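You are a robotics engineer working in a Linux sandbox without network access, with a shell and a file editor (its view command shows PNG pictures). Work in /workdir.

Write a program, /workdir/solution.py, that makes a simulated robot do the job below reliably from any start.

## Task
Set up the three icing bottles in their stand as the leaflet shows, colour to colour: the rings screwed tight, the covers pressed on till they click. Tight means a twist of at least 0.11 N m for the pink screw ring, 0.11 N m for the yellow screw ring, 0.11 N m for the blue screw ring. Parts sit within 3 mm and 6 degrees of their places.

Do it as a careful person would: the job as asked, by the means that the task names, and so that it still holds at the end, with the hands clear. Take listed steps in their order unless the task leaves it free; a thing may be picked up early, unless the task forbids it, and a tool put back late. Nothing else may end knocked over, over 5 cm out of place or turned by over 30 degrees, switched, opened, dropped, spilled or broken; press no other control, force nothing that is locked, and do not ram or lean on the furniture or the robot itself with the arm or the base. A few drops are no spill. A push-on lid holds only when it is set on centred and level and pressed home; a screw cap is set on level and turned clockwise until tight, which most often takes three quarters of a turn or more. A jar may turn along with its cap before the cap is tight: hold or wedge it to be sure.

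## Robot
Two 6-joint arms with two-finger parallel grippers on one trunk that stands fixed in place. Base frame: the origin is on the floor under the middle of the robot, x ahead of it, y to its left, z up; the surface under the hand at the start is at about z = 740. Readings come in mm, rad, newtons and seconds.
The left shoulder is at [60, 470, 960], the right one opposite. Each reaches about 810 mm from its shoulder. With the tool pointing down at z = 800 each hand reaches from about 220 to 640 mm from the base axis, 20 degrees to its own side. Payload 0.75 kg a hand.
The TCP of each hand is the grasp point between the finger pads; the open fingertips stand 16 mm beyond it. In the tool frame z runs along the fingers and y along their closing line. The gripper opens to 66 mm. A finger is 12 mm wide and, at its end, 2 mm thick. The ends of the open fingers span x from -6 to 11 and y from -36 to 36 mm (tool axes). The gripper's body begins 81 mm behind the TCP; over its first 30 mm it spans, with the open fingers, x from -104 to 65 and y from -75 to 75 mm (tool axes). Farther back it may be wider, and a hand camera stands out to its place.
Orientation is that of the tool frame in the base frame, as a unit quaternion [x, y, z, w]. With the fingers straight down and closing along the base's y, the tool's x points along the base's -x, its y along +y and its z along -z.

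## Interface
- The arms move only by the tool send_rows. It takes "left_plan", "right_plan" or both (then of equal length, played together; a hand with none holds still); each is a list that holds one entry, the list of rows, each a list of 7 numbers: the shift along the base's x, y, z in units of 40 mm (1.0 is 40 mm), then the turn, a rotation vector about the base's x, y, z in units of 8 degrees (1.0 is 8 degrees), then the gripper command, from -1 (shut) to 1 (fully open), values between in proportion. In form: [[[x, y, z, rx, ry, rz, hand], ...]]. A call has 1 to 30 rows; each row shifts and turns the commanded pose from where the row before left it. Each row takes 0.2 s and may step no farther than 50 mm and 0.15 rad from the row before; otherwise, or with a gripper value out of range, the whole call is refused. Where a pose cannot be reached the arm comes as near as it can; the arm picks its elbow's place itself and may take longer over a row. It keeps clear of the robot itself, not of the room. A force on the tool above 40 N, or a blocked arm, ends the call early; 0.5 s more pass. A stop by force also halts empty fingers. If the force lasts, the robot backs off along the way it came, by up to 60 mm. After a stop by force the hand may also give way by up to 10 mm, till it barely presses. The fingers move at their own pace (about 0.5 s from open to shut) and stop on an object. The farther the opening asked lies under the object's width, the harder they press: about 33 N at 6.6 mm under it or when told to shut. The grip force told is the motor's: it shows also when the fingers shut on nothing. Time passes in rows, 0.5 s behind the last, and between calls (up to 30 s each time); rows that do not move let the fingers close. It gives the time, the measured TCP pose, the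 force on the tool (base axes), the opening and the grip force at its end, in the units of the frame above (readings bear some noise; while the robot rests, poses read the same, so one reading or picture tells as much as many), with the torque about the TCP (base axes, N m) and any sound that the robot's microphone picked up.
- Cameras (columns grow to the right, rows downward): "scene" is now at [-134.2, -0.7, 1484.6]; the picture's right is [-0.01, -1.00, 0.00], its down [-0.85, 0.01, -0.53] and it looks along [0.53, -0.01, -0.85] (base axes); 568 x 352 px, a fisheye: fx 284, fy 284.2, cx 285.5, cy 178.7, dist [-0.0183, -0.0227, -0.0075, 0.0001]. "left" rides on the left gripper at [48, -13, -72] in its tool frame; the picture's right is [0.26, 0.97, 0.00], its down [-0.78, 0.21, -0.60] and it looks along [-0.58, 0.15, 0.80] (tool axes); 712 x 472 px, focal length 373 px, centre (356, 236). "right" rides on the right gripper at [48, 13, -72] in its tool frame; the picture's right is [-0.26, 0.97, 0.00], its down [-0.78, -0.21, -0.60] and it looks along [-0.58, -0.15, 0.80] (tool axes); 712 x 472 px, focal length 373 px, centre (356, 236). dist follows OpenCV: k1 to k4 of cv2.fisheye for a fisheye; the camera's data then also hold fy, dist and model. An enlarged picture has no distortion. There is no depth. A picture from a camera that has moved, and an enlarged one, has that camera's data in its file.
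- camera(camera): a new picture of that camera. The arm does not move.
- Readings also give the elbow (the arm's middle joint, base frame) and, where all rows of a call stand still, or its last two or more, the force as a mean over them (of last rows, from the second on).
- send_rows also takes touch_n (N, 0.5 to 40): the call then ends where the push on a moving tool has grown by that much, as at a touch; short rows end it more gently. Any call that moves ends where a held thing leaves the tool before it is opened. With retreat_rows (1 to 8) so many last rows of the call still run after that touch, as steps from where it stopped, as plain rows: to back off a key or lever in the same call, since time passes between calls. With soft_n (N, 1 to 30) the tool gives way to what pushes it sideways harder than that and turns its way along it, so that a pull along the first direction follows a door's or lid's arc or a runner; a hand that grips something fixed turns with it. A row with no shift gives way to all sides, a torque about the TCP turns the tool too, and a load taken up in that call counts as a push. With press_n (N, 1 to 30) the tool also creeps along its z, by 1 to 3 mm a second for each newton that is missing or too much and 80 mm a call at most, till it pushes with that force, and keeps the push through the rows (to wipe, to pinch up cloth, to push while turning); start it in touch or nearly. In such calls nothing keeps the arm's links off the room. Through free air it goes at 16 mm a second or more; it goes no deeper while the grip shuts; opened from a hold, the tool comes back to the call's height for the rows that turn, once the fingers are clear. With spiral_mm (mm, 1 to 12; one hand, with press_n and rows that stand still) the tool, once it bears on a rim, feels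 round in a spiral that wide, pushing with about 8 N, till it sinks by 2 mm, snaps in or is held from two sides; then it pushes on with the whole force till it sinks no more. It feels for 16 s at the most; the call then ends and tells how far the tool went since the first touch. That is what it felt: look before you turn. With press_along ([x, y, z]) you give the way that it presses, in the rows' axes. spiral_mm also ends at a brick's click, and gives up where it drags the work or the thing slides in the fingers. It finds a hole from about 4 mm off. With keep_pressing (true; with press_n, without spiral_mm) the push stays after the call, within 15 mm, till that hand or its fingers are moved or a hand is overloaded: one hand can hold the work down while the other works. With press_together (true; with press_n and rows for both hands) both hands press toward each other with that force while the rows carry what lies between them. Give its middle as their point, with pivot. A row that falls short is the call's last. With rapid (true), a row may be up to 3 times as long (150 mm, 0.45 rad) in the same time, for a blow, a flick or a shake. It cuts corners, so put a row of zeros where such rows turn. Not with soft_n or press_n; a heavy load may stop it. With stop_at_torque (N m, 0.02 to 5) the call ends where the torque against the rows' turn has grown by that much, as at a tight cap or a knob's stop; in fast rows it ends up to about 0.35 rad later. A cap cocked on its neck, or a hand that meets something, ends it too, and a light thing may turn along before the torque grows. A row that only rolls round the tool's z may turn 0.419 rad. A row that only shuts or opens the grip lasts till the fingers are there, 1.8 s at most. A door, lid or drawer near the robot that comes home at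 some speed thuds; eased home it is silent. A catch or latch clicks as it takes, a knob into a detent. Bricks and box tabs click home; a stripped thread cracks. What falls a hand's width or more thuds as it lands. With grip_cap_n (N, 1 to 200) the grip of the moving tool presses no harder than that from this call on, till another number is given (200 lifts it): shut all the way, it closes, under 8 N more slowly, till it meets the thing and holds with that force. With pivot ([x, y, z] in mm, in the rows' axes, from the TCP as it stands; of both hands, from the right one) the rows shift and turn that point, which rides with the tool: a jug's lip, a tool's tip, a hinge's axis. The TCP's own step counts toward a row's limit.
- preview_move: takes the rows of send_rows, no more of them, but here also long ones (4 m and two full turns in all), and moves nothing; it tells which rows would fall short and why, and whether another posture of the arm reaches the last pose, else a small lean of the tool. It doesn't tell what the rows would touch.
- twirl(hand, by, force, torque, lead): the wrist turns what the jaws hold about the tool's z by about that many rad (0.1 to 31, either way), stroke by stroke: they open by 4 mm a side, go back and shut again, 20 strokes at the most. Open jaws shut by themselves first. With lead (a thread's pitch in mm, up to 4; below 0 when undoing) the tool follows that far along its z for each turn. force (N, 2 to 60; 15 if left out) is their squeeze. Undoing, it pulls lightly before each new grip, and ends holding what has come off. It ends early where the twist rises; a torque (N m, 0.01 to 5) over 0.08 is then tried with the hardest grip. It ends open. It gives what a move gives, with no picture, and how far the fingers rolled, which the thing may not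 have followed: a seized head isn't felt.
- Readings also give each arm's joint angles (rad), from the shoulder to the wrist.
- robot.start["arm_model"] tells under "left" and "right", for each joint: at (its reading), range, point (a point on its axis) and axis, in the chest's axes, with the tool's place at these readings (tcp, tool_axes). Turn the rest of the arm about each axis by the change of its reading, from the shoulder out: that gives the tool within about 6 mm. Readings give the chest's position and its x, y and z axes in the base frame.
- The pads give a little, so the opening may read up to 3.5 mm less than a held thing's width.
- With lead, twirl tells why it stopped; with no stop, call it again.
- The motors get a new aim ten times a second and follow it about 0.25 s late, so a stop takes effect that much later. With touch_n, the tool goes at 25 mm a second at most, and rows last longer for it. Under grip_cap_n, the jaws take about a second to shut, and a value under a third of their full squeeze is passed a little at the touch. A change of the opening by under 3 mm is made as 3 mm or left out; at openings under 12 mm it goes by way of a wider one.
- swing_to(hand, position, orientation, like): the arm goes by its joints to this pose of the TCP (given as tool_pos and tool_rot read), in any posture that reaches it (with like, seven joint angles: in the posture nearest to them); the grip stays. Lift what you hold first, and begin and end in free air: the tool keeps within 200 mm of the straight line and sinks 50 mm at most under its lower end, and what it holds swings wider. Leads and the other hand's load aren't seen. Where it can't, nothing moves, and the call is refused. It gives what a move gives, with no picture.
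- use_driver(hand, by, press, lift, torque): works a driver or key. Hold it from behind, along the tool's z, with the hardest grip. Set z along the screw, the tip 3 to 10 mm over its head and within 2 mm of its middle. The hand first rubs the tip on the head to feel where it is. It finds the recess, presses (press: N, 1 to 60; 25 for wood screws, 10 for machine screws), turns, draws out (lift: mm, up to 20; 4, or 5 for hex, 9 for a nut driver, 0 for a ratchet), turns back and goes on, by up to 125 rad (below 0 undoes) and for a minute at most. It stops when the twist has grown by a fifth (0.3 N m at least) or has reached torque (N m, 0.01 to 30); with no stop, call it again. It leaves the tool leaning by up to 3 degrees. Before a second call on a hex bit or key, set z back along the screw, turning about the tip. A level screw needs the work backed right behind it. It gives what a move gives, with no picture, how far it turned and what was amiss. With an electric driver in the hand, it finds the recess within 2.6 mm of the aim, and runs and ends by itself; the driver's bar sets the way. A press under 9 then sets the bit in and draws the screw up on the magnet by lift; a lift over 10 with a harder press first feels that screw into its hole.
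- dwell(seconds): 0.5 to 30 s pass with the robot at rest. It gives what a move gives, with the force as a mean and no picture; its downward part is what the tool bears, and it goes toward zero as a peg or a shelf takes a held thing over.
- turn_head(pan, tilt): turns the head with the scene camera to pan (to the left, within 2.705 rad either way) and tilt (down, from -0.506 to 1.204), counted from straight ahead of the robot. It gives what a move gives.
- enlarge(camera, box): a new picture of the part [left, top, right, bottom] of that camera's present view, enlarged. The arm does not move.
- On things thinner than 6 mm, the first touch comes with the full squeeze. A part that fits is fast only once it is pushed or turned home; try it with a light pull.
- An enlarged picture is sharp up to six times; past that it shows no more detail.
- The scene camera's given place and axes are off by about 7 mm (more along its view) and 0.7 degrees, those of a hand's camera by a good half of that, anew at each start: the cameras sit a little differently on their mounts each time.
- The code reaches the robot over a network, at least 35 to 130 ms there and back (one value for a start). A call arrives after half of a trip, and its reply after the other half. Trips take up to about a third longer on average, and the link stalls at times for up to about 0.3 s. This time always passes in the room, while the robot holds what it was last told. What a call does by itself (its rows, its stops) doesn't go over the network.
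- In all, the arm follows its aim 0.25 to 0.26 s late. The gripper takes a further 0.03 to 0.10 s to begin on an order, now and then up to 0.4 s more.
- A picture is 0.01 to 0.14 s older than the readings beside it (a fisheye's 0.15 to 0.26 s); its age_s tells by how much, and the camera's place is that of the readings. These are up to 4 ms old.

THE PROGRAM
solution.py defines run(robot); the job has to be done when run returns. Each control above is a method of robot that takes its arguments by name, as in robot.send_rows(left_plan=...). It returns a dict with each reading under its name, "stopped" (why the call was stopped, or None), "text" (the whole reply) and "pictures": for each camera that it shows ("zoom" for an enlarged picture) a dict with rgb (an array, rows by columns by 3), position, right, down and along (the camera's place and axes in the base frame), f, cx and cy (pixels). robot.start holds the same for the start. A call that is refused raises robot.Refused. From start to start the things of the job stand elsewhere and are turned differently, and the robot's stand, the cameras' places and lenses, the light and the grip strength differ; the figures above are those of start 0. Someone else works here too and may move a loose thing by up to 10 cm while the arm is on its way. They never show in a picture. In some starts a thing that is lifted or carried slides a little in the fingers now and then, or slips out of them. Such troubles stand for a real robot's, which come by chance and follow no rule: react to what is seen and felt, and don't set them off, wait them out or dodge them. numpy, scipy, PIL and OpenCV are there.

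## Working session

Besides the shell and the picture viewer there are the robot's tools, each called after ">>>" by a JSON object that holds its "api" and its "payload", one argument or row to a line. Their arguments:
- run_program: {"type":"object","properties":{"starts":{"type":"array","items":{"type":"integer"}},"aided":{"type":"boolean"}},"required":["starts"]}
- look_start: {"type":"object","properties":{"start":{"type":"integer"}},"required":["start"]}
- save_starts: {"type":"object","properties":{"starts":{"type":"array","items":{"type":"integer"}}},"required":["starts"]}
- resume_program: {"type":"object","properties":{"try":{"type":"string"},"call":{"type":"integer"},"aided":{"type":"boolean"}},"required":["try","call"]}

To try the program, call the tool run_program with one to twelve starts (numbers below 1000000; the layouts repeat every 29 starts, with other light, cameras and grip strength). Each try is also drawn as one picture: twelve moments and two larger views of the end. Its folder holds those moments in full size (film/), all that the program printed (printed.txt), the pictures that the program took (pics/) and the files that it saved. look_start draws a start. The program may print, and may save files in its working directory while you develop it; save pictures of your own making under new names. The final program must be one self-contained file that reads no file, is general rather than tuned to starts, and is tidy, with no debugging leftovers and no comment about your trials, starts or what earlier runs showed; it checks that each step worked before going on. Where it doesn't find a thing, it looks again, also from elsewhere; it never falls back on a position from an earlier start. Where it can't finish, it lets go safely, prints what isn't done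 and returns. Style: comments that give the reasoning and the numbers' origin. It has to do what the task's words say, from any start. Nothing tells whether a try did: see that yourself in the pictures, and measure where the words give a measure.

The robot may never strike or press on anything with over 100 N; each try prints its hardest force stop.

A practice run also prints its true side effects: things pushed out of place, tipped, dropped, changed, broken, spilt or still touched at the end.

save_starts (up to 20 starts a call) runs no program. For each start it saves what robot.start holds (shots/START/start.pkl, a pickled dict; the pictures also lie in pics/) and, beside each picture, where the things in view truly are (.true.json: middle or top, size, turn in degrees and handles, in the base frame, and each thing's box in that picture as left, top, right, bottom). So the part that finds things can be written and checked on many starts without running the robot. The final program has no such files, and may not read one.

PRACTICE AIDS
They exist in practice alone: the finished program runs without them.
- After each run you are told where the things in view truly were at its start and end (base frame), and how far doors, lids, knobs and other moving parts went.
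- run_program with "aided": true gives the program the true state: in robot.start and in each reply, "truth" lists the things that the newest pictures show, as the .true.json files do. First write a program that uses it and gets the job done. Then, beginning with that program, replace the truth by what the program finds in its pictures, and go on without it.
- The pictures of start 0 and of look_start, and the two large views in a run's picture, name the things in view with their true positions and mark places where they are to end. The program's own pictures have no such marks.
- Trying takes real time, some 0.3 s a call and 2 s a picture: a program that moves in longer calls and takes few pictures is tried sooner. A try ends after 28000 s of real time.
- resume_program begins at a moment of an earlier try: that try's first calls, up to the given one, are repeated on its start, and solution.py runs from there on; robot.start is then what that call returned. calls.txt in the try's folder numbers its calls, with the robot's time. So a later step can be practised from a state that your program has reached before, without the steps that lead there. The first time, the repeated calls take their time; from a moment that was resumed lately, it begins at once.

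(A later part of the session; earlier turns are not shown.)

```bash
cd /workdir && cat src/p5_world.py src/p7_job.py dev/j1.py dev/dbg.py mk.sh
```

```text
# ---------------------------------------------------------------- what is where

class World:
    """The robot's picture of the table, kept up to date by looking."""
    LOOSE = [40, 40, 0.2, 0.002, 0.002, 1.0]    # a thing that stands somewhere on a known level
    HOLE = Shape([(0, 30), (7, 30)])            # the board around a coupler, which hides its foot
    AREA = ((250, 760), (-440, 640))            # the part of the table that the arms can work on

    def __init__(self, robot):
        self.robot, self.belief = robot, Belief()
        self.left, self.right = (Arm(robot, hand, self.belief) for hand in ('left', 'right'))
        self.stand = Thing('stand', STAND, WALNUT, levels=[TABLE])
        self.bottles = {c: Thing(c + ' bottle', BOTTLE, PALE[c], 54) for c in COLOURS}
        self.couplers = [Thing('coupler', COUPLER, WHITE, 19, [BOARD - 7, BOARD, TABLE]) for _ in COLOURS]
        self.nozzles = {c: Thing(m + ' nozzle', NOZZLES[m], METAL[m], 7.5) for c, m in NOZZLE_OF.items()}
        self.rings = {c: Thing(c + ' ring', RING, PLASTIC[c], 10) for c in COLOURS}
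        self.covers = {c: Thing(c + ' cover', COVER, PLASTIC[c], 17) for c in COLOURS}
        self.things = [*self.covers.values(), *self.rings.values(), *self.bottles.values(),
                       *self.couplers, *self.nozzles.values(), self.stand]
        self.head = Head(robot, self.belief)

    def put(self, thing, pose, spread, holder=None):
        thing.pose, thing.holder = pose, holder
        self.belief.fade(thing, 0, spread)

    def standing(self):
        return [thing for thing in self.things if thing.is_located() and not thing.in_hand()]

    def around(self, thing):
        """All else that may hide the thing, as (shape, pose)."""
        others = [(other.shape, other.place()) for other in self.things
                  if other is not thing and other.is_located()]
        if thing in self.couplers and thing.is_located() and abs(thing.place()[2, 3] - thing.levels[0]) < 3:
            others.append((self.HOLE, thing.place()))
        return others

    def sight(self, camera, view, thing):
        """Matches the thing where it is believed to be, and learns from it. Gives the fit, or None."""
        view.eye = camera.eye()
        others, pose = self.around(thing), thing.place()
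        links = thing.links(pose[:3, 3]) + camera.eye_links(pose[:3, 3])
        doubt = self.belief.doubt(links)
        reach = min(3 * np.sqrt(np.linalg.eigvalsh(doubt[:3, :3])[-1]) + 0.5, 35)
        if thing.in_hand():
            starts = [view.search(thing.shape, pose, reach, camera.tool()[:3, [0, 2]].T, others)]
        elif reach > 15 and thing is not self.stand:
            starts = view.candidates(thing.shape, thing.paint, pose, reach, 2)
            starts = [view.search(thing.shape, start, 5, others=others) for start in starts]
        else:
            starts = [view.search(thing.shape, pose, reach, others=others)]
        freedom = 4 * doubt + variances([0.5, 0.5, 0.5, 0.005, 0.005, 0.01])
        fits = [view.fit(thing.shape, start, freedom, others, 3 if reach < 10 else 5) for start in starts]
        fit = max(fits, key=lambda fit: fit.support, default=None)
        if fit is None or fit.support < (0.52 if thing.in_hand() else 0.6) or fit.length < 25 \
                or view.paint_share(thing.paint, thing.shape, fit.pose, others) < 0.4:
            return None
        miss, information = step_between(pose, fit.pose), self.trusted(view, thing, fit)
        fit.surprise = miss @ self.belief.weight(links, information) @ miss
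        if fit.surprise > 30:
            return None
        self.belief.learn(links, miss, information)
        view.eye = camera.eye()
        return fit

    @staticmethod
    def trusted(view, thing, fit):
        """The fit's information, less what small errors of the shape and of the edges take from it."""
        sight = apply(fit.pose, UP * thing.shape.height / 2) - view.eye[:3, 3]
        size = np.hypot(thing.shape.radius, thing.shape.height / 2)
        blur = 0.1 + 0.3 / view.scale_at(fit.pose[:3, 3])       # mm
        floor = variances([blur] * 3 + [2 * blur / size] * 3)
        floor[:3, :3] += np.outer(sight, sight) * (blur / size) ** 2
        return fit.information @ np.linalg.inv(np.eye(6) + floor @ fit.information)

    def in_view(self, view, thing, least=0.5):
        """Whether this share of the thing's lines is open to the camera."""
        pose = thing.place()
        middle = view.project(apply(pose, UP * thing.shape.height / 2))
        margin = thing.shape.radius * view.scale_at(pose[:3, 3])
        if np.any(middle < -margin) or np.any(middle > view.size + margin):
            return False
        whole = thing.shape.lengths[thing.shape.lines_seen_from(apply(inverse(pose), view.eye[:3, 3]))].sum()
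        return view.lines(thing.shape, pose, self.around(thing))[3].sum() > min(least * whole, 70)

    def look(self, arm, wanted=(), unjudged=None):
        """Takes a hand picture and learns from all that it shows. Gives the view and the fits.

        A wanted thing that is not found at once is sought farther and farther from its place.
        """
        view, fits = arm.view(), {}
        for spread in (0, 0, 3, 9):     # what was missed may be found once the rest has set the camera right
            for thing in [thing for thing in self.things if thing.holder is arm] + self.standing():
                if fits.get(thing) or thing is unjudged or (spread and thing not in wanted) \
                        or not self.in_view(view, thing, 0.3):
                    continue
                self.belief.fade(thing, 1, spread * np.array(
                    [0.6, 0.1, 0.6, 0.005, 0.03, 0.01] if thing.in_hand() else [1, 1, 0.1, 0, 0, 0.012]))
                fits[thing] = self.sight(arm, view, thing)
        return view, fits

    def inspect(self, arm, thing, rise):
        """The pose of a part that should sit in its seat but may stick up to `rise` mm higher, or None."""
        view = self.look(arm, [self.stand], unjudged=thing)[0]
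        others, home = self.around(thing), thing.place()
        fits = [view.fit(thing.shape, shifted(home, UP * height), variances([1, 1, 2, 0.05, 0.05, 0.03]), others, 5)
                for height in np.arange(0, rise + 3, 2.5)]
        fit = max(fits, key=lambda fit: fit.support)
        return fit if fit.support > 0.6 and fit.length > 25 \
            and view.paint_share(thing.paint, thing.shape, fit.pose, others) > 0.4 else None

    # ---- the scene camera

    def find(self, view, thing, pose, reach, count=12):
        """Fits of the thing within reach of the pose, best first, each with its merit."""
        others = self.around(thing)
        found = []
        for start in view.candidates(thing.shape, thing.paint, pose, reach, count):
            middle = apply(start, UP * thing.shape.height / 2)
            if any(other.shape.holds(apply(inverse(other.place()), middle), 5)
                   for other in self.standing() if other not in (thing, self.stand)):
                continue
            if thing in self.couplers and abs(pose[2, 3] - thing.levels[0]) < 1:
                others = self.around(thing) + [(self.HOLE, start)]
            for yaw in [0] if thing.round else np.radians([-30, 0, 30]):
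                guess = view.search(thing.shape, start @ upright((0, 0, 0), yaw), 5, others=others)
                fit = view.fit(thing.shape, guess, variances([6, 6, 6, 0.01, 0.01, 0.2]), others, 3)
                fit.merit = fit.support * view.paint_share(thing.paint, thing.shape, fit.pose, others)
                fit.level = pose[2, 3]
                found.append(fit)
        return sorted(found, key=lambda fit: -fit.merit)

    def find_stand(self, view, middle, reach):
        """The stand's pose from its three dots, or None."""
        dots = [[fit.pose[:3, 3] for fit in
                 self.find(view, Thing('dot', DOT, PLASTIC[c]), upright((*middle, TABLE + 40)), reach)
                 if fit.merit > 0.6] for c in COLOURS]
        for pink, yellow, blue in itertools.product(*dots):
            along = (blue - pink)[:2]
            if abs(np.linalg.norm(along) - 160) < 10 and np.linalg.norm((pink + blue - 2 * yellow)[:2]) < 12:
                return upright((*yellow[:2], TABLE), np.arctan2(along[1], along[0])) @ upright((0, -DOT_Y, 0))
        return None

    def survey(self, things):
        """Looks for these things all over the table. Gives those that were not found."""
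        view = self.head.view(self.AREA)
        middle, reach = np.mean(self.AREA, axis=1), np.ptp(self.AREA, axis=1) / 2
        for thing in things:
            thing.pose = None
        for thing in sorted(things, key=lambda thing: thing is not self.stand):
            view.eye = self.head.eye()
            if thing is self.stand:
                pose = self.find_stand(view, middle, reach)
                if pose is not None:
                    self.put(thing, pose, [3, 3, 0.2, 0.002, 0.002, 0.03])
            else:
                fits = self.find(view, thing, upright((*middle, thing.levels[0])), reach, 24 if thing.paint in (WHITE, METAL['silver']) else 8)
                if fits and fits[0].merit > 0.55:
                    pose = fits[0].pose
                    sight = pose[:3, 3] - view.eye[:3, 3]
                    place = pose[:3, 3] + sight * (fits[0].level - pose[2, 3]) / sight[2]
                    self.put(thing, upright(place, yaw_of(pose)), [3, 3, 0.2, 0.002, 0.002, 0.1])
            if thing.pose is not None:
                self.believe_anew(view, thing)
        return [thing for thing in things if thing.pose is None]

    def believe_anew(self, view, thing):
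        """Ties a thing that the scene camera has just found to that camera's errors."""
        self.put(thing, thing.pose, self.LOOSE)
        fit = view.fit(thing.shape, thing.pose, variances([6, 6, 6, 0.01, 0.01, 0.1]), self.around(thing), 4)
        links = thing.links(thing.pose[:3, 3]) + self.head.eye_links(thing.pose[:3, 3])
        self.belief.learn(links, step_between(thing.pose, fit.pose), self.trusted(view, thing, fit))

    # ---- calibration

    def gauge_fingers(self, arm):
        """Finds how the camera sits on the hand, from the fingers at two openings over the bare table."""
        for opening in (42, 66):
            arm.grip(opening)
            view, fingers = arm.view(masked=False), Fingers(arm.opening)
            if arm.grey is None:
                arm.grey = np.median(view.smooth[:100].reshape(-1, 3), axis=0)
            tool = arm.tool()
            links = arm.links(tool[:3, 3]) + arm.eye_links(tool[:3, 3])
            start = view.search(fingers, tool, 8, view.eye[:3, :2].T)
            fit = view.fit(fingers, start, 4 * self.belief.doubt(links), width=10)
            fit = view.fit(fingers, fit.pose, 4 * self.belief.doubt(links))
            if fit.support > 0.6:
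                floor = variances([0.2, 0.2, 0.3, 0.003, 0.003, 0.003])
                self.belief.learn(links, step_between(tool, fit.pose),
                                  fit.information @ np.linalg.inv(np.eye(6) + floor @ fit.information))

    def viewpoint(self, arm, point, distance, swing, tilt):
        """A tool pose that shows the point clear of the fingers, or None.

        `swing` turns the hand away from the line from the shoulder.
        """
        sight = unit(arm.mount.pose[:3, :3] @ (0, -0.22, 1))
        for more in np.radians([0, 10, 20, 30]):
            axes = pointing(arm.chain.bearing(point) + swing, tilt + more)
            pose = frame(axes, point - axes @ (arm.mount.pose[:3, 3] + distance * sight))
            if arm.chain.posture(pose) is not None:
                return pose
        return None

    def calibrate(self, arm, groups):
        """Looks at groups of things from several sides, which shows the errors of the joints."""
        for group, views in groups:
            middle = np.mean([thing.middle() for thing in group], axis=0)
            for distance, swing, tilt in views:
                pose = self.viewpoint(arm, middle, distance, np.radians(swing), np.radians(tilt))
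                if pose is not None and pose[2, 3] > TABLE + 135:
                    arm.travel(pose, TABLE + 160)
                    self.look(arm)


class Head:
    """The scene camera, turned to the table once and then left so."""
    TILE = 76       # px of the fisheye; enlarged about 7 times, a tile shows all the detail there is

    def __init__(self, robot, belief):
        self.robot = robot
        robot.turn_head(pan=0.0, tilt=0.85)
        self.lens = robot.camera(camera='scene')['pictures']['scene']
        self.given = given_eye(self.lens)
        self.place = Placed(self.given)
        belief.fade(self.place, 0, [7, 7, 8, 0.01, 0.01, 0.01])     # the task's 7 mm and 0.7 degrees

    def eye(self):
        return self.place.pose

    def eye_links(self, point):
        return [(self.place, -carry(self.eye()[:3, 3], point))]

    def view(self, area):
        """A sharp picture of this part of the table, ((x0, x1), (y0, y1)), and of what stands on it."""
        lens = self.lens
        points = np.array(list(itertools.product(*np.linspace(*np.transpose(area), 5).T, (TABLE, TABLE + 100))))
        matrix = np.array([[lens['f'], 0, lens['cx']], [0, lens['fy'], lens['cy']], [0, 0, 1.0]])
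        pixels = cv2.fisheye.projectPoints(apply(inverse(self.eye()), points)[None], np.zeros(3), np.zeros(3),
                                           matrix, np.array(lens['dist'], float))[0][0]
        low, high = pixels.min(axis=0), pixels.max(axis=0)
        counts = np.ceil((high - low) / self.TILE).astype(int)
        lefts, tops = ((low + high)[k] / 2 + self.TILE * (np.arange(counts[k]) - counts[k] / 2) for k in (0, 1))
        zooms = [self.robot.enlarge(camera='scene', box=[int(left - 3), int(top - 3), int(left + self.TILE + 3),
                                                         int(top + self.TILE + 3)])['pictures']['zoom']
                 for left in lefts for top in tops]
        view = View(stitched(zooms, 1800), self.eye())
        front = list(itertools.product(range(260, 400, 20), range(-300, 400, 40), [TABLE]))
        view.grey = np.median(sampled(view.smooth, view.project(np.array(front))), axis=0)
        return view


# ---------------------------------------------------------------- the job

class Job:
    """The leaflet's steps in their order, each for all three bottles.

    No arm reaches both its board and all of the stand where that stands. So the
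    stand is slid to the left arm, then to the right one, and at last back again.
    """
    TRIES = 5
    BY_LEFT, BY_RIGHT = (370, 100), (315, -45)      # all pockets in easy reach, and clear of the boards

    def __init__(self, robot):
        self.world = world = World(robot)
        self.left, self.right = Handler(world, world.left), Handler(world, world.right)
        self.home = None
        self.steps = steps = []
        pockets = {c: Seat(world.stand, (POCKET_X[c], 0, POCKET_Z), 26, 28) for c in COLOURS}
        for c in ('yellow', 'blue', 'pink'):
            steps.append((f'{c} bottle in its pocket', self.left, self.mount, world.bottles[c], pockets[c]))
            if c == 'yellow':
                steps.append(('stand slid to the left arm', self.left, self.slide_to, self.BY_LEFT))
        for c, coupler in zip(COLOURS, world.couplers):
            steps.append((f'coupler on the {c} bottle', self.left, self.mount, coupler,
                          Seat(world.bottles[c], (0, 0, 72), 10, 8.5)))
        steps.append(('stand slid to the right arm', self.left, self.slide_to, self.BY_RIGHT))
        for c in COLOURS:
            steps.append((f'{NOZZLE_OF[c]} nozzle on the {c} bottle', self.right, self.mount, world.nozzles[c],
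                          Seat(world.bottles[c], (0, 0, 85), 11, 10)))
        for c in COLOURS:
            steps.append((f'{c} ring screwed tight', self.right, self.screw_on, world.rings[c], world.bottles[c]))
        for c in COLOURS:
            steps.append((f'{c} cover clicked on', self.right, self.click_on, world.covers[c], world.rings[c]))
        steps.append(('stand slid back to its place', self.left, self.slide_home))

    # ---- the steps; each can be taken up again after a mishap

    def mount(self, hand, thing, seat):
        if not thing.in_hand():
            self.locate(hand, thing)
            hand.pick(thing, seat)
        hand.set_in(thing, seat)
        hand.check(thing, seat)

    def screw_on(self, hand, ring, bottle):
        tight = Seat(bottle, (0, 0, 71), THREAD_TURNS * PITCH + 6)
        loose = Seat(bottle, (0, 0, 71 + THREAD_TURNS * PITCH), 8, 12)
        if ring.holder is not bottle or ring.pose[2, 3] > loose.pose[2, 3] + 2:
            self.mount(hand, ring, loose)
        twist = hand.screw(ring, tight)
        hand.check(ring, tight)
        if twist < hand.TIGHT:
            raise Trouble(f'the {ring.name} does not get tight')

    def click_on(self, hand, cover, ring):
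        seat = Seat(ring, (0, 0, 20), 5.5, 3)       # it rests a millimetre above where it clicks
        if cover.holder is not ring or cover.pose[2, 3] > seat.pose[2, 3] + 2:
            hand.arm.sounds = ''
            self.mount(hand, cover, seat)
        if not hand.press(cover):
            hand.check(cover, seat)
            raise Trouble(f'the {cover.name} does not click')

    def slide_to(self, hand, spot):
        stand = self.world.stand
        if self.home is None:
            self.home = stand.pose
        across = np.copysign(np.pi / 2, yaw_of(stand.pose))
        hand.slide_stand([upright((*spot, TABLE), across)])

    def slide_home(self, hand):
        stand = self.world.stand
        hand.slide_stand([upright((*self.BY_LEFT, TABLE), yaw_of(stand.pose)), shifted(self.home, (-15, 0, 0))])

    # ---- keeping track

    def prepare(self):
        world = self.world
        for arm in (world.left, world.right):
            side = np.sign(arm.chain.shoulder[1])
            arm.travel(frame(pointing(-side * np.pi / 2, 0), (330, side * 230, 960)), 960)
            world.gauge_fingers(arm)
            self.park(arm)
        world.survey(world.things)
        for arm, groups in (
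                (world.left, [(world.bottles.values(), [(260, 0, 10), (230, 45, 0), (230, -45, 5)]),
                              (world.couplers, [(220, 0, 0)]),
                              ([world.stand], [(280, 0, 10), (250, 55, 10), (220, -30, 15)])]),
                (world.right, [(world.rings.values(), [(280, 0, 10), (240, 50, 0), (240, -50, 10), (220, 0, 25)]),
                               ([world.stand], [(330, 0, 25)]),
                               (world.nozzles.values(), [(220, -20, 0)])])):
            world.calibrate(arm, groups)
            self.park(arm)

    @staticmethod
    def park(arm):
        """Takes the arm out of the way of the other one and of the scene camera."""
        pose = frame(pointing(0, 0), (320, np.sign(arm.chain.shoulder[1]) * 500, 980))
        if np.linalg.norm(arm.tool()[:3, 3] - pose[:3, 3]) > 40:
            arm.travel(pose, 980)

    def locate(self, hand, thing):
        if not thing.is_located():
            raise Trouble(f'the {thing.name} is not to be found')

    def recover(self, hand):
        """Gets the hand clear after a mishap and looks over the table afresh."""
        world, arm = self.world, hand.arm
        arm.relax()
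        held = [thing for thing in world.things if thing.holder is arm]
        for thing in held:
            if not hand.grips(thing):
                thing.pose = thing.holder = None
        if not any(thing.in_hand() for thing in held):
            arm.grip(min(max(arm.opening + 10, arm.asked_opening), OPEN) if arm.asked_opening < 1 else arm.asked_opening)
        self.park(arm)
        world.survey([thing for thing in world.things if thing.holder is None])

    def work(self):
        self.prepare()
        while self.steps:
            self.next_step()

    def next_step(self):
        _, hand, action, *arguments = self.steps[0]
        self.park((self.right if hand is self.left else self.left).arm)
        for left in reversed(range(self.TRIES)):
            try:
                action(hand, *arguments)
                break
            except Trouble:
                if not left:
                    raise
                self.recover(hand)
        del self.steps[0]
        if not self.steps:
            self.park(hand.arm)
_recover=Job.recover
def recover(self,hand):
    log('TROUBLE',repr(sys.exc_info()[1]),hand.arm.reply['stopped'],hand.arm.sounds); print('T:',len(REC.calls),sys.exc_info()[1]); truth(''); _recover(self,hand); log('missing',[t.name for t in self.world.things if not t.is_located()])
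Job.recover=recover
_next=Job.next_step
def next_step(self):
    log('STEP',self.steps[0][0]); ckpt(self,self.steps[0][0]); _next(self)
Job.next_step=next_step
_inspect=World.inspect
def inspect(self,arm,thing,rise):
    f=_inspect(self,arm,thing,rise); p=None if f is None else inverse(thing.place())@f.pose
    log('INSPECT',thing.name,None if f is None else f'sup {f.support:.2f} len {f.length:.0f} off {p[:3,3]} lean {np.degrees(lean_of(p)):.1f}'); truth(*tname(thing)); return f
World.inspect=inspect
def tname(t):
    a=t.name.split()
    return [{'bottle':a[0]+' icing','ring':a[0]+' screw','cover':a[0]+' nozzle cover','nozzle':t.name}.get(a[-1],a[-1])]
_lu=Handler.line_up
def line_up(self,thing,seat,*a):
    _lu(self,thing,seat,*a); log('LINED',thing.name,a,'miss',self.miss(thing,seat),'at',thing.place()[:3,3],'seat',seat.place()[:3,3],'tilt %.0f'%np.degrees(np.pi-lean_of(self.arm.tool())),'lean %.1f'%np.degrees(lean_of(thing.place()))); truth(*tname(thing),*tname(seat.base))
Handler.line_up=line_up
_rb=Arm.roll_by
def roll_by(self,a,**k):
    q=self.roll(); r=_rb(self,a,**k); log(' roll %.2f got %.2f'%(a,self.roll()-q),r,'twist %.2f'%self.twist(),'at',self.tool()[:3,3].round(1),'lean %.1f'%np.degrees(np.pi-lean_of(self.tool())),self.reply.get('heard','')); return r
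Arm.roll_by=roll_by
_lo=Arm.lean_on
def lean_on(self,d):
    r=_lo(self,d); log(' lean',self.tool()[:3,3].round(1),r[self.hand+'_force'],r.get('heard',''),r['stopped'] or ''); return r
Arm.lean_on=lean_on
_ss=Handler.slide_stand
def slide_stand(self,w):
    _ss(self,w); self.world.look(self.arm,[self.world.stand]); log('SLID',self.world.stand.pose[:3,3],np.degrees(yaw_of(self.world.stand.pose)),'goal',w[-1][:3,3]); truth('stand','icing')
Handler.slide_stand=slide_stand
import sys
def main(robot):
    job=Job(robot); job.work(); print('done',len(REC.calls))


# ======================= development hooks
import pickle, time, traceback
np.set_printoptions(precision=2,suppress=True,linewidth=170)
class Rec:
    """records all calls, for offline replay"""
    def __init__(s,robot):
        s.r=robot; s.start=robot.start; s.Refused=robot.Refused; s.calls=[]; s.last=robot.start; s.truth={}
    def __getattr__(s,name):
        def f(**k):
            r=getattr(s.r,name)(**k); c=dict(r)
            c['pictures']={n:{**{a:b for a,b in p.items() if a!='rgb'},'png':cv2.imencode('.png',p['rgb'],[cv2.IMWRITE_PNG_COMPRESSION,1])[1].tobytes()} for n,p in r.get('pictures',{}).items()}
            s.calls.append((name,k,c))
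            if 'clock' in r: s.last=r
            for t in r.get('truth') or []: s.truth[t['name']]=t
            return r
        return f
    def save(s): pickle.dump((s.start,s.calls),open('calls.pkl','wb'))
LOG=open('log.txt','w'); REC=None; VIEWS=[]
def log(*a): print(f'[{len(REC.calls)} {REC.last["clock"]:.0f}s]',*a,file=LOG,flush=True)
def snap(w,view,extra=()):
    VIEWS.append(dict(call=len(REC.calls),eye=view.eye.copy(),free=cv2.imencode('.png',view.free)[1].tobytes(),grey=view.grey,held=[t.name for t in w.things if t.in_hand()],things=[(t.name,t.place().copy()) for t in w.things if t.is_located()]+list(extra)))
_sight=World.sight
def sight(self,camera,view,thing,*a,**k):
    p0=thing.place().copy(); f=_sight(self,camera,view,thing,*a,**k)
    log('   sight',thing.name,'HELD' if thing.in_hand() else '','NONE' if f is None else f'sup {f.support:.2f} len {f.length:.0f} chi {f.surprise:.1f} miss {step_between(p0,f.pose)[:3]} {np.degrees(step_between(p0,f.pose)[3:])} -> {thing.pose[:3,3]}')
    return f
World.sight=sight
_look=World.look
def look(self,arm,*a,**k):
    r=_look(self,arm,*a,**k); snap(self,r[0])
    log('look',arm.hand,arm.tool()[:3,3],'off',np.degrees(arm.offsets.value),'play',arm.play.value*1000,'mount',step_between(arm.given_mount,arm.mount.pose)[:3],np.degrees(step_between(arm.given_mount,arm.mount.pose)[3:]))
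    return r
World.look=look
_follow=Arm.follow
DATA=[]
def follow(self,path,loaded=False):
    _follow(self,path,loaded); DATA.append(dict(hand=self.hand,q=self.joints,lead=self.lead(),ways=self.ways,runs=self.runs,known=self.aim_is_known,loaded=loaded,n=len(REC.calls),op=self.opening)); r=self.reply; e=step_between(self.chain.pose(path[-1]),self.tool())
    log(' move',self.hand[0],len(path),'at',self.tool()[:3,3].round(1),'err',e[:3].round(1),'dq',np.round((self.true_joints()-path[-1])*1000).astype(int),'sag',np.round(self.sag*1000).astype(int),'' if self.aim_is_known else '?','op',self.opening,r.get('sound',''))
_home=Arm.home_in
def home_in(self,point,target):
    n=len(REC.calls); e0=apply(self.tool(),point)-target; _home(self,point,target); log(' home',e0.round(1),'->',(apply(self.tool(),point)-target).round(1),len(REC.calls)-n,'calls')
Arm.home_in=home_in
_feel=Arm.feel_down
def feel_down(self,depth,force):
    p=self.tool()[:3,3]; r=_feel(self,depth,force); log(' feel',round(depth,1),force,r,'moved',(self.tool()[:3,3]-p).round(1),'F',self.reply[self.hand+'_force'],self.reply.get('sound','')); return r
Arm.feel_down=feel_down
Arm.follow=follow
def run(robot):
    global REC
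    REC=Rec(robot)
    try: main(REC)
    except Exception as e: log(traceback.format_exc()); print('EXC',repr(e))
    finally: REC.save(); pickle.dump(VIEWS,open('views.pkl','wb')); pickle.dump(DATA,open('data.pkl','wb'))
import io
class _P(pickle.Pickler):
    def persistent_id(s,o):
        if isinstance(o,Rec): return ('rec',)
        if isinstance(o,type) and globals().get(o.__name__) is o and o.__module__==World.__module__: return ('g',o.__name__)
        if isinstance(o,Shape):
            for k,v in globals().items():
                if v is o and k.isupper(): return ('g',k)
            for k,v in NOZZLES.items():
                if v is o: return ('n',k)
class _U(pickle.Unpickler):
    def persistent_load(s,p): return REC if p[0]=='rec' else globals()[p[1]] if p[0]=='g' else NOZZLES[p[1]]
BASE=[0]
def ckpt(o,tag=''):
    n=BASE[0]+len(REC.calls); _P(open(f'ck{n}.pkl','wb')).dump(o); log('CHECKPOINT',n,tag)
def restore(run,n):
    BASE[0]=n; return _U(open(f'/workdir/runs/{run}/ck{n}.pkl','rb')).load()
def truth(*names):
    for t in REC.calls[-1][2].get('truth') or []:
        if any(n in t['name'] for n in names): log('   TRUTH',t['name'],t['centre'],'yaw',t['yaw'],'tilt',t['tilt'],t['foot_top_z'],{k:v for k,v in t.items() if k not in('name','centre','yaw','tilt','foot_top_z','size','box')} or '')
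_grip=Arm.grip
def grip(self,o,**k):
    r=_grip(self,o,**k); log(' grip',o,'->',self.opening,r[self.hand+'_grip_force'],'F',r[self.hand+'_force'],'at',self.tool()[:3,3],r['stopped'] or '',r.get('sound','')); return r
Arm.grip=grip
def show(arm,tag=''):
    r=arm.reply; h=arm.hand; t=[l for l in r['text'].split('\n') if not l.startswith(('left','right','clock','chest','head','truth'))]
    log(tag,'at',arm.tool()[:3,3],'F',r[h+'_force'],'M',r[h+'_moment'],'op',arm.opening,r['stopped'] or '',t or '')
#!/bin/sh
# builds a development solution.py: sources + hooks + the given experiment files
cat src/p[0-9]*.py dev/dbg.py "$@" > solution.py && python3 -m py_compile solution.py
```

```bash
cd /workdir && cat src/p6_hands.py; cat dev/ed.py tmp/o.py dev/off.py
```

```text
# ---------------------------------------------------------------- taking and setting down

PINCH = np.array([3.0, 0, 12])      # the middle of the pads' ends, in the tool frame
TIPS = np.array([3.2, 0, 16])       # midway between the fingertips


def hand_points(opening):
    """Points on the outside of the fingers, the camera and the gripper's body, in the tool frame."""
    wedge = np.reshape(Fingers(opening).sides(Fingers.WEDGE), (2, 2, 4, 3))
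    along = [tip + (root - tip) * share for tip, root in wedge for share in np.linspace(0, 1, 9)]
    camera = itertools.product(range(30, 81, 10), range(-40, 41, 10), (-46,))
    body = itertools.product(np.linspace(-104, 65, 13), np.linspace(-75, 75, 11), (-76,))
    return np.vstack([*along, *Fingers(opening).sides(Fingers.KNUCKLE), list(camera), list(body)])


class Handler:
    """One arm at work on the things."""
    ROOM = 20       # mm by which the fingers open wider than the part
    SEATED = [0.4, 0.4, 1.0, 0.01, 0.01, 0.02]      # the play of a part in its seat
    STROKE = 4.2    # rad: 30 rows, and well within the range of the last joint
    TIGHT = 0.2     # N m as read: the task's 0.11, up to 0.05 of joint friction, and a margin

    def __init__(self, world, arm):
        self.world, self.arm = world, arm

    # ---- planning

    def is_clear(self, tool, thing, opening):
        points = apply(tool, hand_points(opening))
        return points[:, 2].min() > TABLE + 1 and not any(
            other.shape.holds(apply(inverse(other.place()), points), 2.0).any()
            for other in self.world.standing() if other is not thing)

    def effort(self, tool):
        """How awkward a tool pose is. Near full stretch the arm follows its aim badly."""
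        chain = self.arm.chain
        above = shifted(tool, UP * 50)
        if chain.posture(tool) is None or chain.posture(above) is None:
            return np.inf
        swing = wrap(np.arctan2(-tool[0, 1], tool[1, 1]) - chain.bearing(tool[:3, 3]))
        return np.degrees(abs(swing)) / 10 + max(chain.stretch(above) - 555, 0) / 2

    def grasps(self, thing, pose, tilt):
        """The tool poses with this tilt that hold the thing at the pose."""
        bearing = self.arm.chain.bearing(pose[:3, 3])
        swings = np.radians(np.arange(-90, 91, 15)) if thing.round \
            else wrap(yaw_of(pose) + np.arange(4) * np.pi / 2 - bearing)
        turns = [pointing(bearing + swing, tilt) for swing in sorted(swings, key=abs) if abs(swing) < 2]
        return [frame(axes, apply(pose, UP * thing.waist) - axes @ PINCH) for axes in turns]

    def handiest(self, thing, pose, tilt, room):
        """The effort and the pose of the first of these grasps that is within reach and clear."""
        for tool in self.grasps(thing, pose, tilt):
            if self.effort(tool) < np.inf and self.is_clear(tool, thing, thing.width() + room):
                return self.effort(tool), tool
        return np.inf, None

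    def plan(self, thing, goal, room, rigid=False):
        """Where to take the thing so that the same hold also brings it upright to the goal.

        The thing may arrive turned about its axis, unless the move is to be rigid.
        """
        place, plans = thing.place(), [(np.inf, None)]
        for tilt in np.radians(np.arange(0, 45, 4)):
            if rigid:
                options = [(self.effort(tool) + self.effort(goal @ inverse(place) @ tool), tool)
                           for tool in self.grasps(thing, place, tilt)
                           if self.is_clear(tool, thing, thing.width() + room)]
            else:
                effort, tool = self.handiest(thing, place, tilt, room)
                options = [(effort + self.handiest(thing, goal, tilt, 14)[0], tool)]
            plans += [(effort + np.degrees(tilt), tool) for effort, tool in options]
        effort, tool = min(plans, key=lambda plan: plan[0])
        if effort == np.inf:
            raise Trouble(f'the {self.arm.hand} hand finds no way to take the {thing.name}')
        return tool

    def top_near(self, point, radius):
        """The height of the tallest thing that stands within this radius of the point."""
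        return max([TABLE] + [thing.top() for thing in self.world.standing()
                              if np.linalg.norm((thing.middle() - point)[:2]) < radius + thing.shape.radius])

    def cruise(self):
        """A height of the TCP at which the hand and its load pass over everything."""
        hanging = [thing.waist + 14 for thing in self.world.things if thing.holder is self.arm]
        return max(thing.top() for thing in self.world.standing()) + 20 + max([20] + hanging)

    @staticmethod
    def behind(tool, height):
        """A pose above the tool pose and a little behind it, from where the camera sees what lies under it."""
        return shifted(tool, UP * height + 28 * unit(tool[:3, 0] * (1, 1, 0)))

    def come_down(self, tool, point, height):
        """Goes over the tool pose, this high, and then down to it, steering the point (tool frame)."""
        arm = self.arm
        path = arm.line_to(shifted(tool, UP * max(height, 28)), 10)
        path += arm.line_to(shifted(tool, UP * 28), 6, path[-1])
        arm.follow(path + arm.line_to(shifted(tool, UP * 18), 3, path[-1]))
        arm.home_in(point, apply(tool, point))

    # ---- taking

    def reach_round(self, thing, plan, room):
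        """Brings the open fingers round the thing. `plan` gives the tool pose."""
        world, arm = self.world, self.arm
        arm.asked_opening = min(thing.width() + room, OPEN)
        tool = plan()
        hover = self.top_near(thing.middle(), 15) - apply(tool, PINCH)[2] + 20
        arm.travel(self.behind(tool, hover + 15), self.cruise())
        world.belief.fade(thing, 1, [1, 1, 0, 0, 0, 0.02] if thing.holder else [2, 2, 0, 0, 0, 0.05])
        if not world.look(arm, [world.stand, thing])[1].get(thing):
            raise Trouble(f'the {thing.name} is not where it was')
        self.come_down(plan(), PINCH, hover)
        world.belief.fade(thing, 1, [0.5, 0.5, 0, 0, 0, 0.01])
        if not world.look(arm, [thing])[1].get(thing):
            raise Trouble(f'the {thing.name} is not between the fingers')

    def grips(self, thing):
        """Whether the opening fits the thing. The pads give, so it reads about a millimetre less."""
        return abs(self.arm.opening + 1 - thing.width()) < 4

    def shut_on(self, thing):
        self.arm.grip(0)
        if not self.grips(thing):
            raise Trouble(f'the fingers have missed the {thing.name}')

    def pick(self, thing, seat):
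        world, arm = self.world, self.arm
        self.reach_round(thing, lambda: self.plan(thing, seat.place(), self.ROOM), self.ROOM)
        self.shut_on(thing)
        held = inverse(arm.tool()) @ thing.place()
        held[1, 3] -= apply(held, UP * thing.waist)[1]
        world.put(thing, held, [0.7, 0.4, 0.7, 0.03, 0.03, 0.02], arm)
        arm.slide(shifted(arm.tool(), UP * 12), 3)
        arm.slide(shifted(arm.tool(), UP * 25), 8)
        if not world.look(arm, [thing])[1].get(thing):
            raise Trouble(f'the {thing.name} is not in the hand')

    # ---- setting down

    def tool_for(self, thing, goal):
        """The tool pose that brings the held thing to the goal."""
        tilt = np.arccos(abs(thing.pose[2, 2]))
        wish = self.handiest(thing, goal, tilt, 8)[1]
        if wish is None:
            raise Trouble(f'the {self.arm.hand} hand finds no way to set the {thing.name} in its place')
        yaw = yaw_of(wish @ thing.pose)
        if not thing.round:
            yaw += wrap(yaw_of(goal) - yaw, np.pi / 2)
        return upright(goal[:3, 3], yaw) @ inverse(thing.pose)

    def look_at_both(self, thing, seat):
        """Looks afresh at the held thing and at what it is to go on."""
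        world = self.world
        world.belief.fade(world.stand, 1, [0.7, 0.7, 0.1, 0, 0, 0.002])
        world.belief.fade(thing, 1, [0.3, 0.1, 0.3, 0.005, 0.01, 0.005])
        fits = world.look(self.arm, [thing, world.stand])[1]
        if not fits.get(thing):
            raise Trouble(f'the {thing.name} is not in the hand')
        return fits.get(world.stand) or fits.get(seat.base)

    def bring_over(self, thing, seat):
        clear = self.top_near(seat.place()[:3, 3], 5) - seat.place()[2, 3]
        self.arm.travel(shifted(self.tool_for(thing, seat.place()), UP * (clear + 32)), self.cruise())
        if not self.look_at_both(thing, seat):
            raise Trouble(f'the {seat.base.name} is not where it was')
        return clear

    def line_up(self, thing, seat, height, nudge):
        """Brings the held thing from this height to just above where it enters its seat.

        The nudge shifts it along the camera's view, the way in which a picture tells the least.
        """
        for _ in range(3):
            aside = nudge * unit(self.arm.eye()[:3, 2] * (1, 1, 0))
            tool = self.tool_for(thing, shifted(seat.place(), aside))
            self.come_down(shifted(tool, UP * (seat.entry + 3)), thing.pose[:3, 3], height)
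            self.look_at_both(thing, seat)
            if np.linalg.norm((self.miss(thing, seat) - aside)[:2]) < 0.8:
                break
            height = 0

    @staticmethod
    def miss(thing, seat):
        return thing.place()[:3, 3] - seat.place()[:3, 3]

    def set_in(self, thing, seat):
        """Sets the held thing in its seat and lets go."""
        arm = self.arm
        height = self.bring_over(thing, seat) + 15 - seat.entry
        for nudge in (0, 0, 1.3, -1.3, 2.6, -2.6):
            self.line_up(thing, seat, height, nudge)
            for _ in range(3):      # the aim runs ahead of the hand, so one try may end short of any touch
                if arm.feel_down(self.miss(thing, seat)[2] + 8, 5):
                    break
            if self.miss(thing, seat)[2] < seat.bite:
                break
            height = 0
        else:
            raise Trouble(f'the {thing.name} does not go into its place')
        # A part that is held stiffly binds in its guide; eased a little, it slides home by its own weight.
        arm.grip(thing.width() + 3)
        self.world.put(thing, self.seated(thing, seat), self.SEATED, seat.base)
        self.let_go(thing, 14)

    @staticmethod
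    def seated(thing, seat):
        """The pose that the thing takes in the seat, in the frame of the seat's base."""
        yaw = yaw_of(inverse(seat.base.place()) @ thing.place())
        return upright(seat.pose[:3, 3], yaw if thing.round else yaw - wrap(yaw, np.pi / 2))

    def check(self, thing, seat):
        """Makes sure that a part sits as the task asks: within 3 mm and 6 degrees."""
        world, arm = self.world, self.arm
        for swing in (None, 0.5, -0.5):
            if swing is not None:
                pose = world.viewpoint(arm, thing.middle(), 150, swing, 0.1)
                if pose is None:
                    continue
                arm.travel(pose, self.cruise())
            fit = world.inspect(arm, thing, seat.entry)
            if fit is not None:
                found = inverse(seat.base.place()) @ fit.pose
                if np.linalg.norm(found[:3, 3] - seat.pose[:3, 3]) < 2.8 and lean_of(found) < np.radians(6):
                    return
        if fit is None:
            thing.pose = thing.holder = None
        else:
            world.put(thing, found, [1, 1, 2, 0.04, 0.04, 0.04], seat.base)
        raise Trouble(f'the {thing.name} does not sit in its place')

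    def let_go(self, thing, room):
        self.arm.grip(min(thing.width() + room, OPEN))
        self.withdraw(thing)

    def withdraw(self, thing):
        arm = self.arm
        height = self.top_near(thing.middle(), 15) - apply(arm.tool(), PINCH)[2] + 15
        path = arm.line_to(shifted(arm.tool(), UP * height), 6)
        arm.follow(path + arm.line_to(self.behind(arm.tool(), height + 10), 10, path[-1]))

    # ---- screwing and pressing

    def over(self, thing, height, point):
        """The upright tool pose whose point (tool frame) lies at this height on the thing's axis."""
        axes = pointing(self.arm.chain.bearing(thing.middle()), 0)
        return frame(axes, apply(thing.place(), UP * height) - axes @ point)

    def screw(self, ring, seat):
        """Turns the ring down to the seat, stroke by stroke, and gives the twist at its end.

        The square pocket holds the bottle. The hand stays at one height, at which it has the
        ring's wall all the way and its fingertips keep clear of the bottle's shoulder.
        """
        arm = self.arm
        height = seat.pose[2, 3] + 23 - ring.pose[2, 3]
        self.reach_round(ring, lambda: self.over(ring, height, np.zeros(3)), 10)
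        arm.relax()
        azimuth, turned, twist = arm.roll(), 0.0, 0.0
        while twist < self.TIGHT and turned < 2 * np.pi * (THREAD_TURNS + 1):
            arm.roll_by(-self.STROKE / 2 - arm.roll())
            self.shut_on(ring)
            if arm.roll_by(self.STROKE, stop_at_torque=0.12) or arm.twist() > 0.16:
                twist = self.tighten()
            turned += arm.roll() + self.STROKE / 2
            arm.relax()
            arm.grip(ring.width() + 10)
        arm.roll_by(azimuth - arm.roll())
        self.world.put(ring, self.seated(ring, seat), self.SEATED, seat.base)
        self.let_go(ring, 10)
        return twist

    def tighten(self):
        """Turns on in small steps while the ring resists. Gives the twist that two readings in a row have shown."""
        arm, twists = self.arm, [0.0]
        for _ in range(10):
            arm.roll_by(0.05)
            twists.append(arm.twist())
            if min(twists[-2:]) > self.TIGHT + 0.08 or (len(twists) > 4 and max(twists[-3:]) < 0.13):
                break
        return np.max(np.minimum(twists[1:], twists[:-1]))

    def press(self, cover):
        """Presses the cover home with the fingertips. Tells whether it has clicked."""
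        world, arm = self.world, self.arm
        arm.asked_opening = 12      # both fingertips then stand on its flat top
        arm.travel(self.behind(self.over(cover, cover.shape.height, TIPS), 35), self.cruise())
        if not world.look(arm, [world.stand, cover])[1].get(cover):
            raise Trouble(f'the {cover.name} is not where it was')
        self.come_down(self.over(cover, cover.shape.height + 2, TIPS), TIPS, 0)
        arm.push(np.r_[-UP * 3, 0, 0, 0], 2)
        for _ in range(16):
            reply = arm.lean_on(3)
            if 'snap' in arm.sounds or reply['stopped'] or reply[arm.hand + '_force'][2] > 33:
                break
        arm.relax()
        self.withdraw(cover)
        return 'snap' in arm.sounds

    # ---- sliding the stand

    def slide_stand(self, waypoints):
        """Slides the stand through these poses, by the bottle in its middle."""
        world, arm, stand = self.world, self.arm, self.world.stand
        bottle = world.bottles['yellow']
        self.reach_round(bottle, lambda: self.plan(bottle, waypoints[-1] @ bottle.pose, 12, rigid=True), 12)
        self.shut_on(bottle)
        for goal in waypoints + waypoints[-1:]:
            hold = inverse(stand.pose) @ arm.tool()
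            if np.all(np.abs(step_between(stand.pose, goal)) < (8, 8, 8, 0.06, 0.06, 0.06)):
                continue
            arm.slide(goal @ hold, 8, loaded=True)
            moved = arm.tool() @ inverse(hold)
            world.put(stand, upright((*moved[:2, 3], TABLE), yaw_of(moved)), [3, 3, 0.2, 0.002, 0.002, 0.05])
            world.belief.fade(bottle, 1, [0.3, 0.3, 3, 0.02, 0.02, 0.02])
            if not world.look(arm, [stand])[1].get(stand):
                raise Trouble('the stand has not come along')
        arm.relax()
        arm.grip(bottle.width() + 3)
        world.put(bottle, self.seated(bottle, Seat(stand, (0, 0, POCKET_Z))), self.SEATED, stand)
        world.belief.fade(stand, 1, [1, 1, 0, 0, 0, 0.01])
        self.let_go(bottle, 12)
def sub(f,a,b,n=1):
    f=f if '/' in f else __import__('glob').glob(f'src/{f}*.py')[0]
    s=open(f).read(); assert s.count(a)>=1,(f,a); assert n!=1 or s.count(a)==1,('many',f,a); open(f,'w').write(s.replace(a,b))
def between(f,a,b,new):
    """replace from a up to (not including) b; b=None: to the end"""
    f=f if '/' in f else __import__('glob').glob(f'src/{f}*.py')[0]
    s=open(f).read(); i=s.index(a); j=len(s) if b is None else s.index(b,i+1); open(f,'w').write(s[:i]+new+s[j:])
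exec(open('dev/off.py').read())
R=Run(sys.argv[1]); tile([R.overlay(int(n),1) for n in sys.argv[2:]],2)
import glob,sys,time,copy
for f in sorted(glob.glob('src/p[0-9]*.py'))+['dev/viz.py','dev/shapes.py']: exec(compile(open(f).read(),f,'exec'))
def unpng(p):
    p=dict(p); p['rgb']=cv2.imdecode(np.frombuffer(p.pop('png'),np.uint8),1); return p
def shape_of(n):
    k=n.split()[-1]
    return NOZZLES[n.split()[0]] if k=='nozzle' else dict(stand=STAND,bottle=BOTTLE,coupler=COUPLER,ring=RING,cover=COVER,dot=DOT)[k]
def kind(n): return n.split()[0] if n.endswith('nozzle') else n.split()[-1]
class Run:
    def __init__(s,d):
        s.d=d=d if '/' in d else 'runs/'+d; s.start,s.calls=pickle.load(open(d+'/calls.pkl','rb')); s.views=pickle.load(open(d+'/views.pkl','rb'))
    def pic(s,n):
        while not s.calls[n-1][2]['pictures']: n-=1
        return unpng(list(s.calls[n-1][2]['pictures'].values())[0])
    def view(s,r):
        v=View(s.pic(r['call']),r['eye'],r.get('grey')); v.free=cv2.imdecode(np.frombuffer(r['free'],np.uint8),0); return v
    def at(s,n): return min(s.views,key=lambda r:abs(r['call']-n))
    def overlay(s,n,scale=1,crop=None):
        r=s.at(n); im=draw(s.view(r),[(shape_of(a),p) for a,p in r['things']],scale)
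        if crop: im=im[crop[1]*scale:crop[3]*scale,crop[0]*scale:crop[2]*scale]
        im=im[::-1,::-1].copy(); cv2.putText(im,str(r['call']),(4,18),0,.6,(255,255,255),2); return im
```

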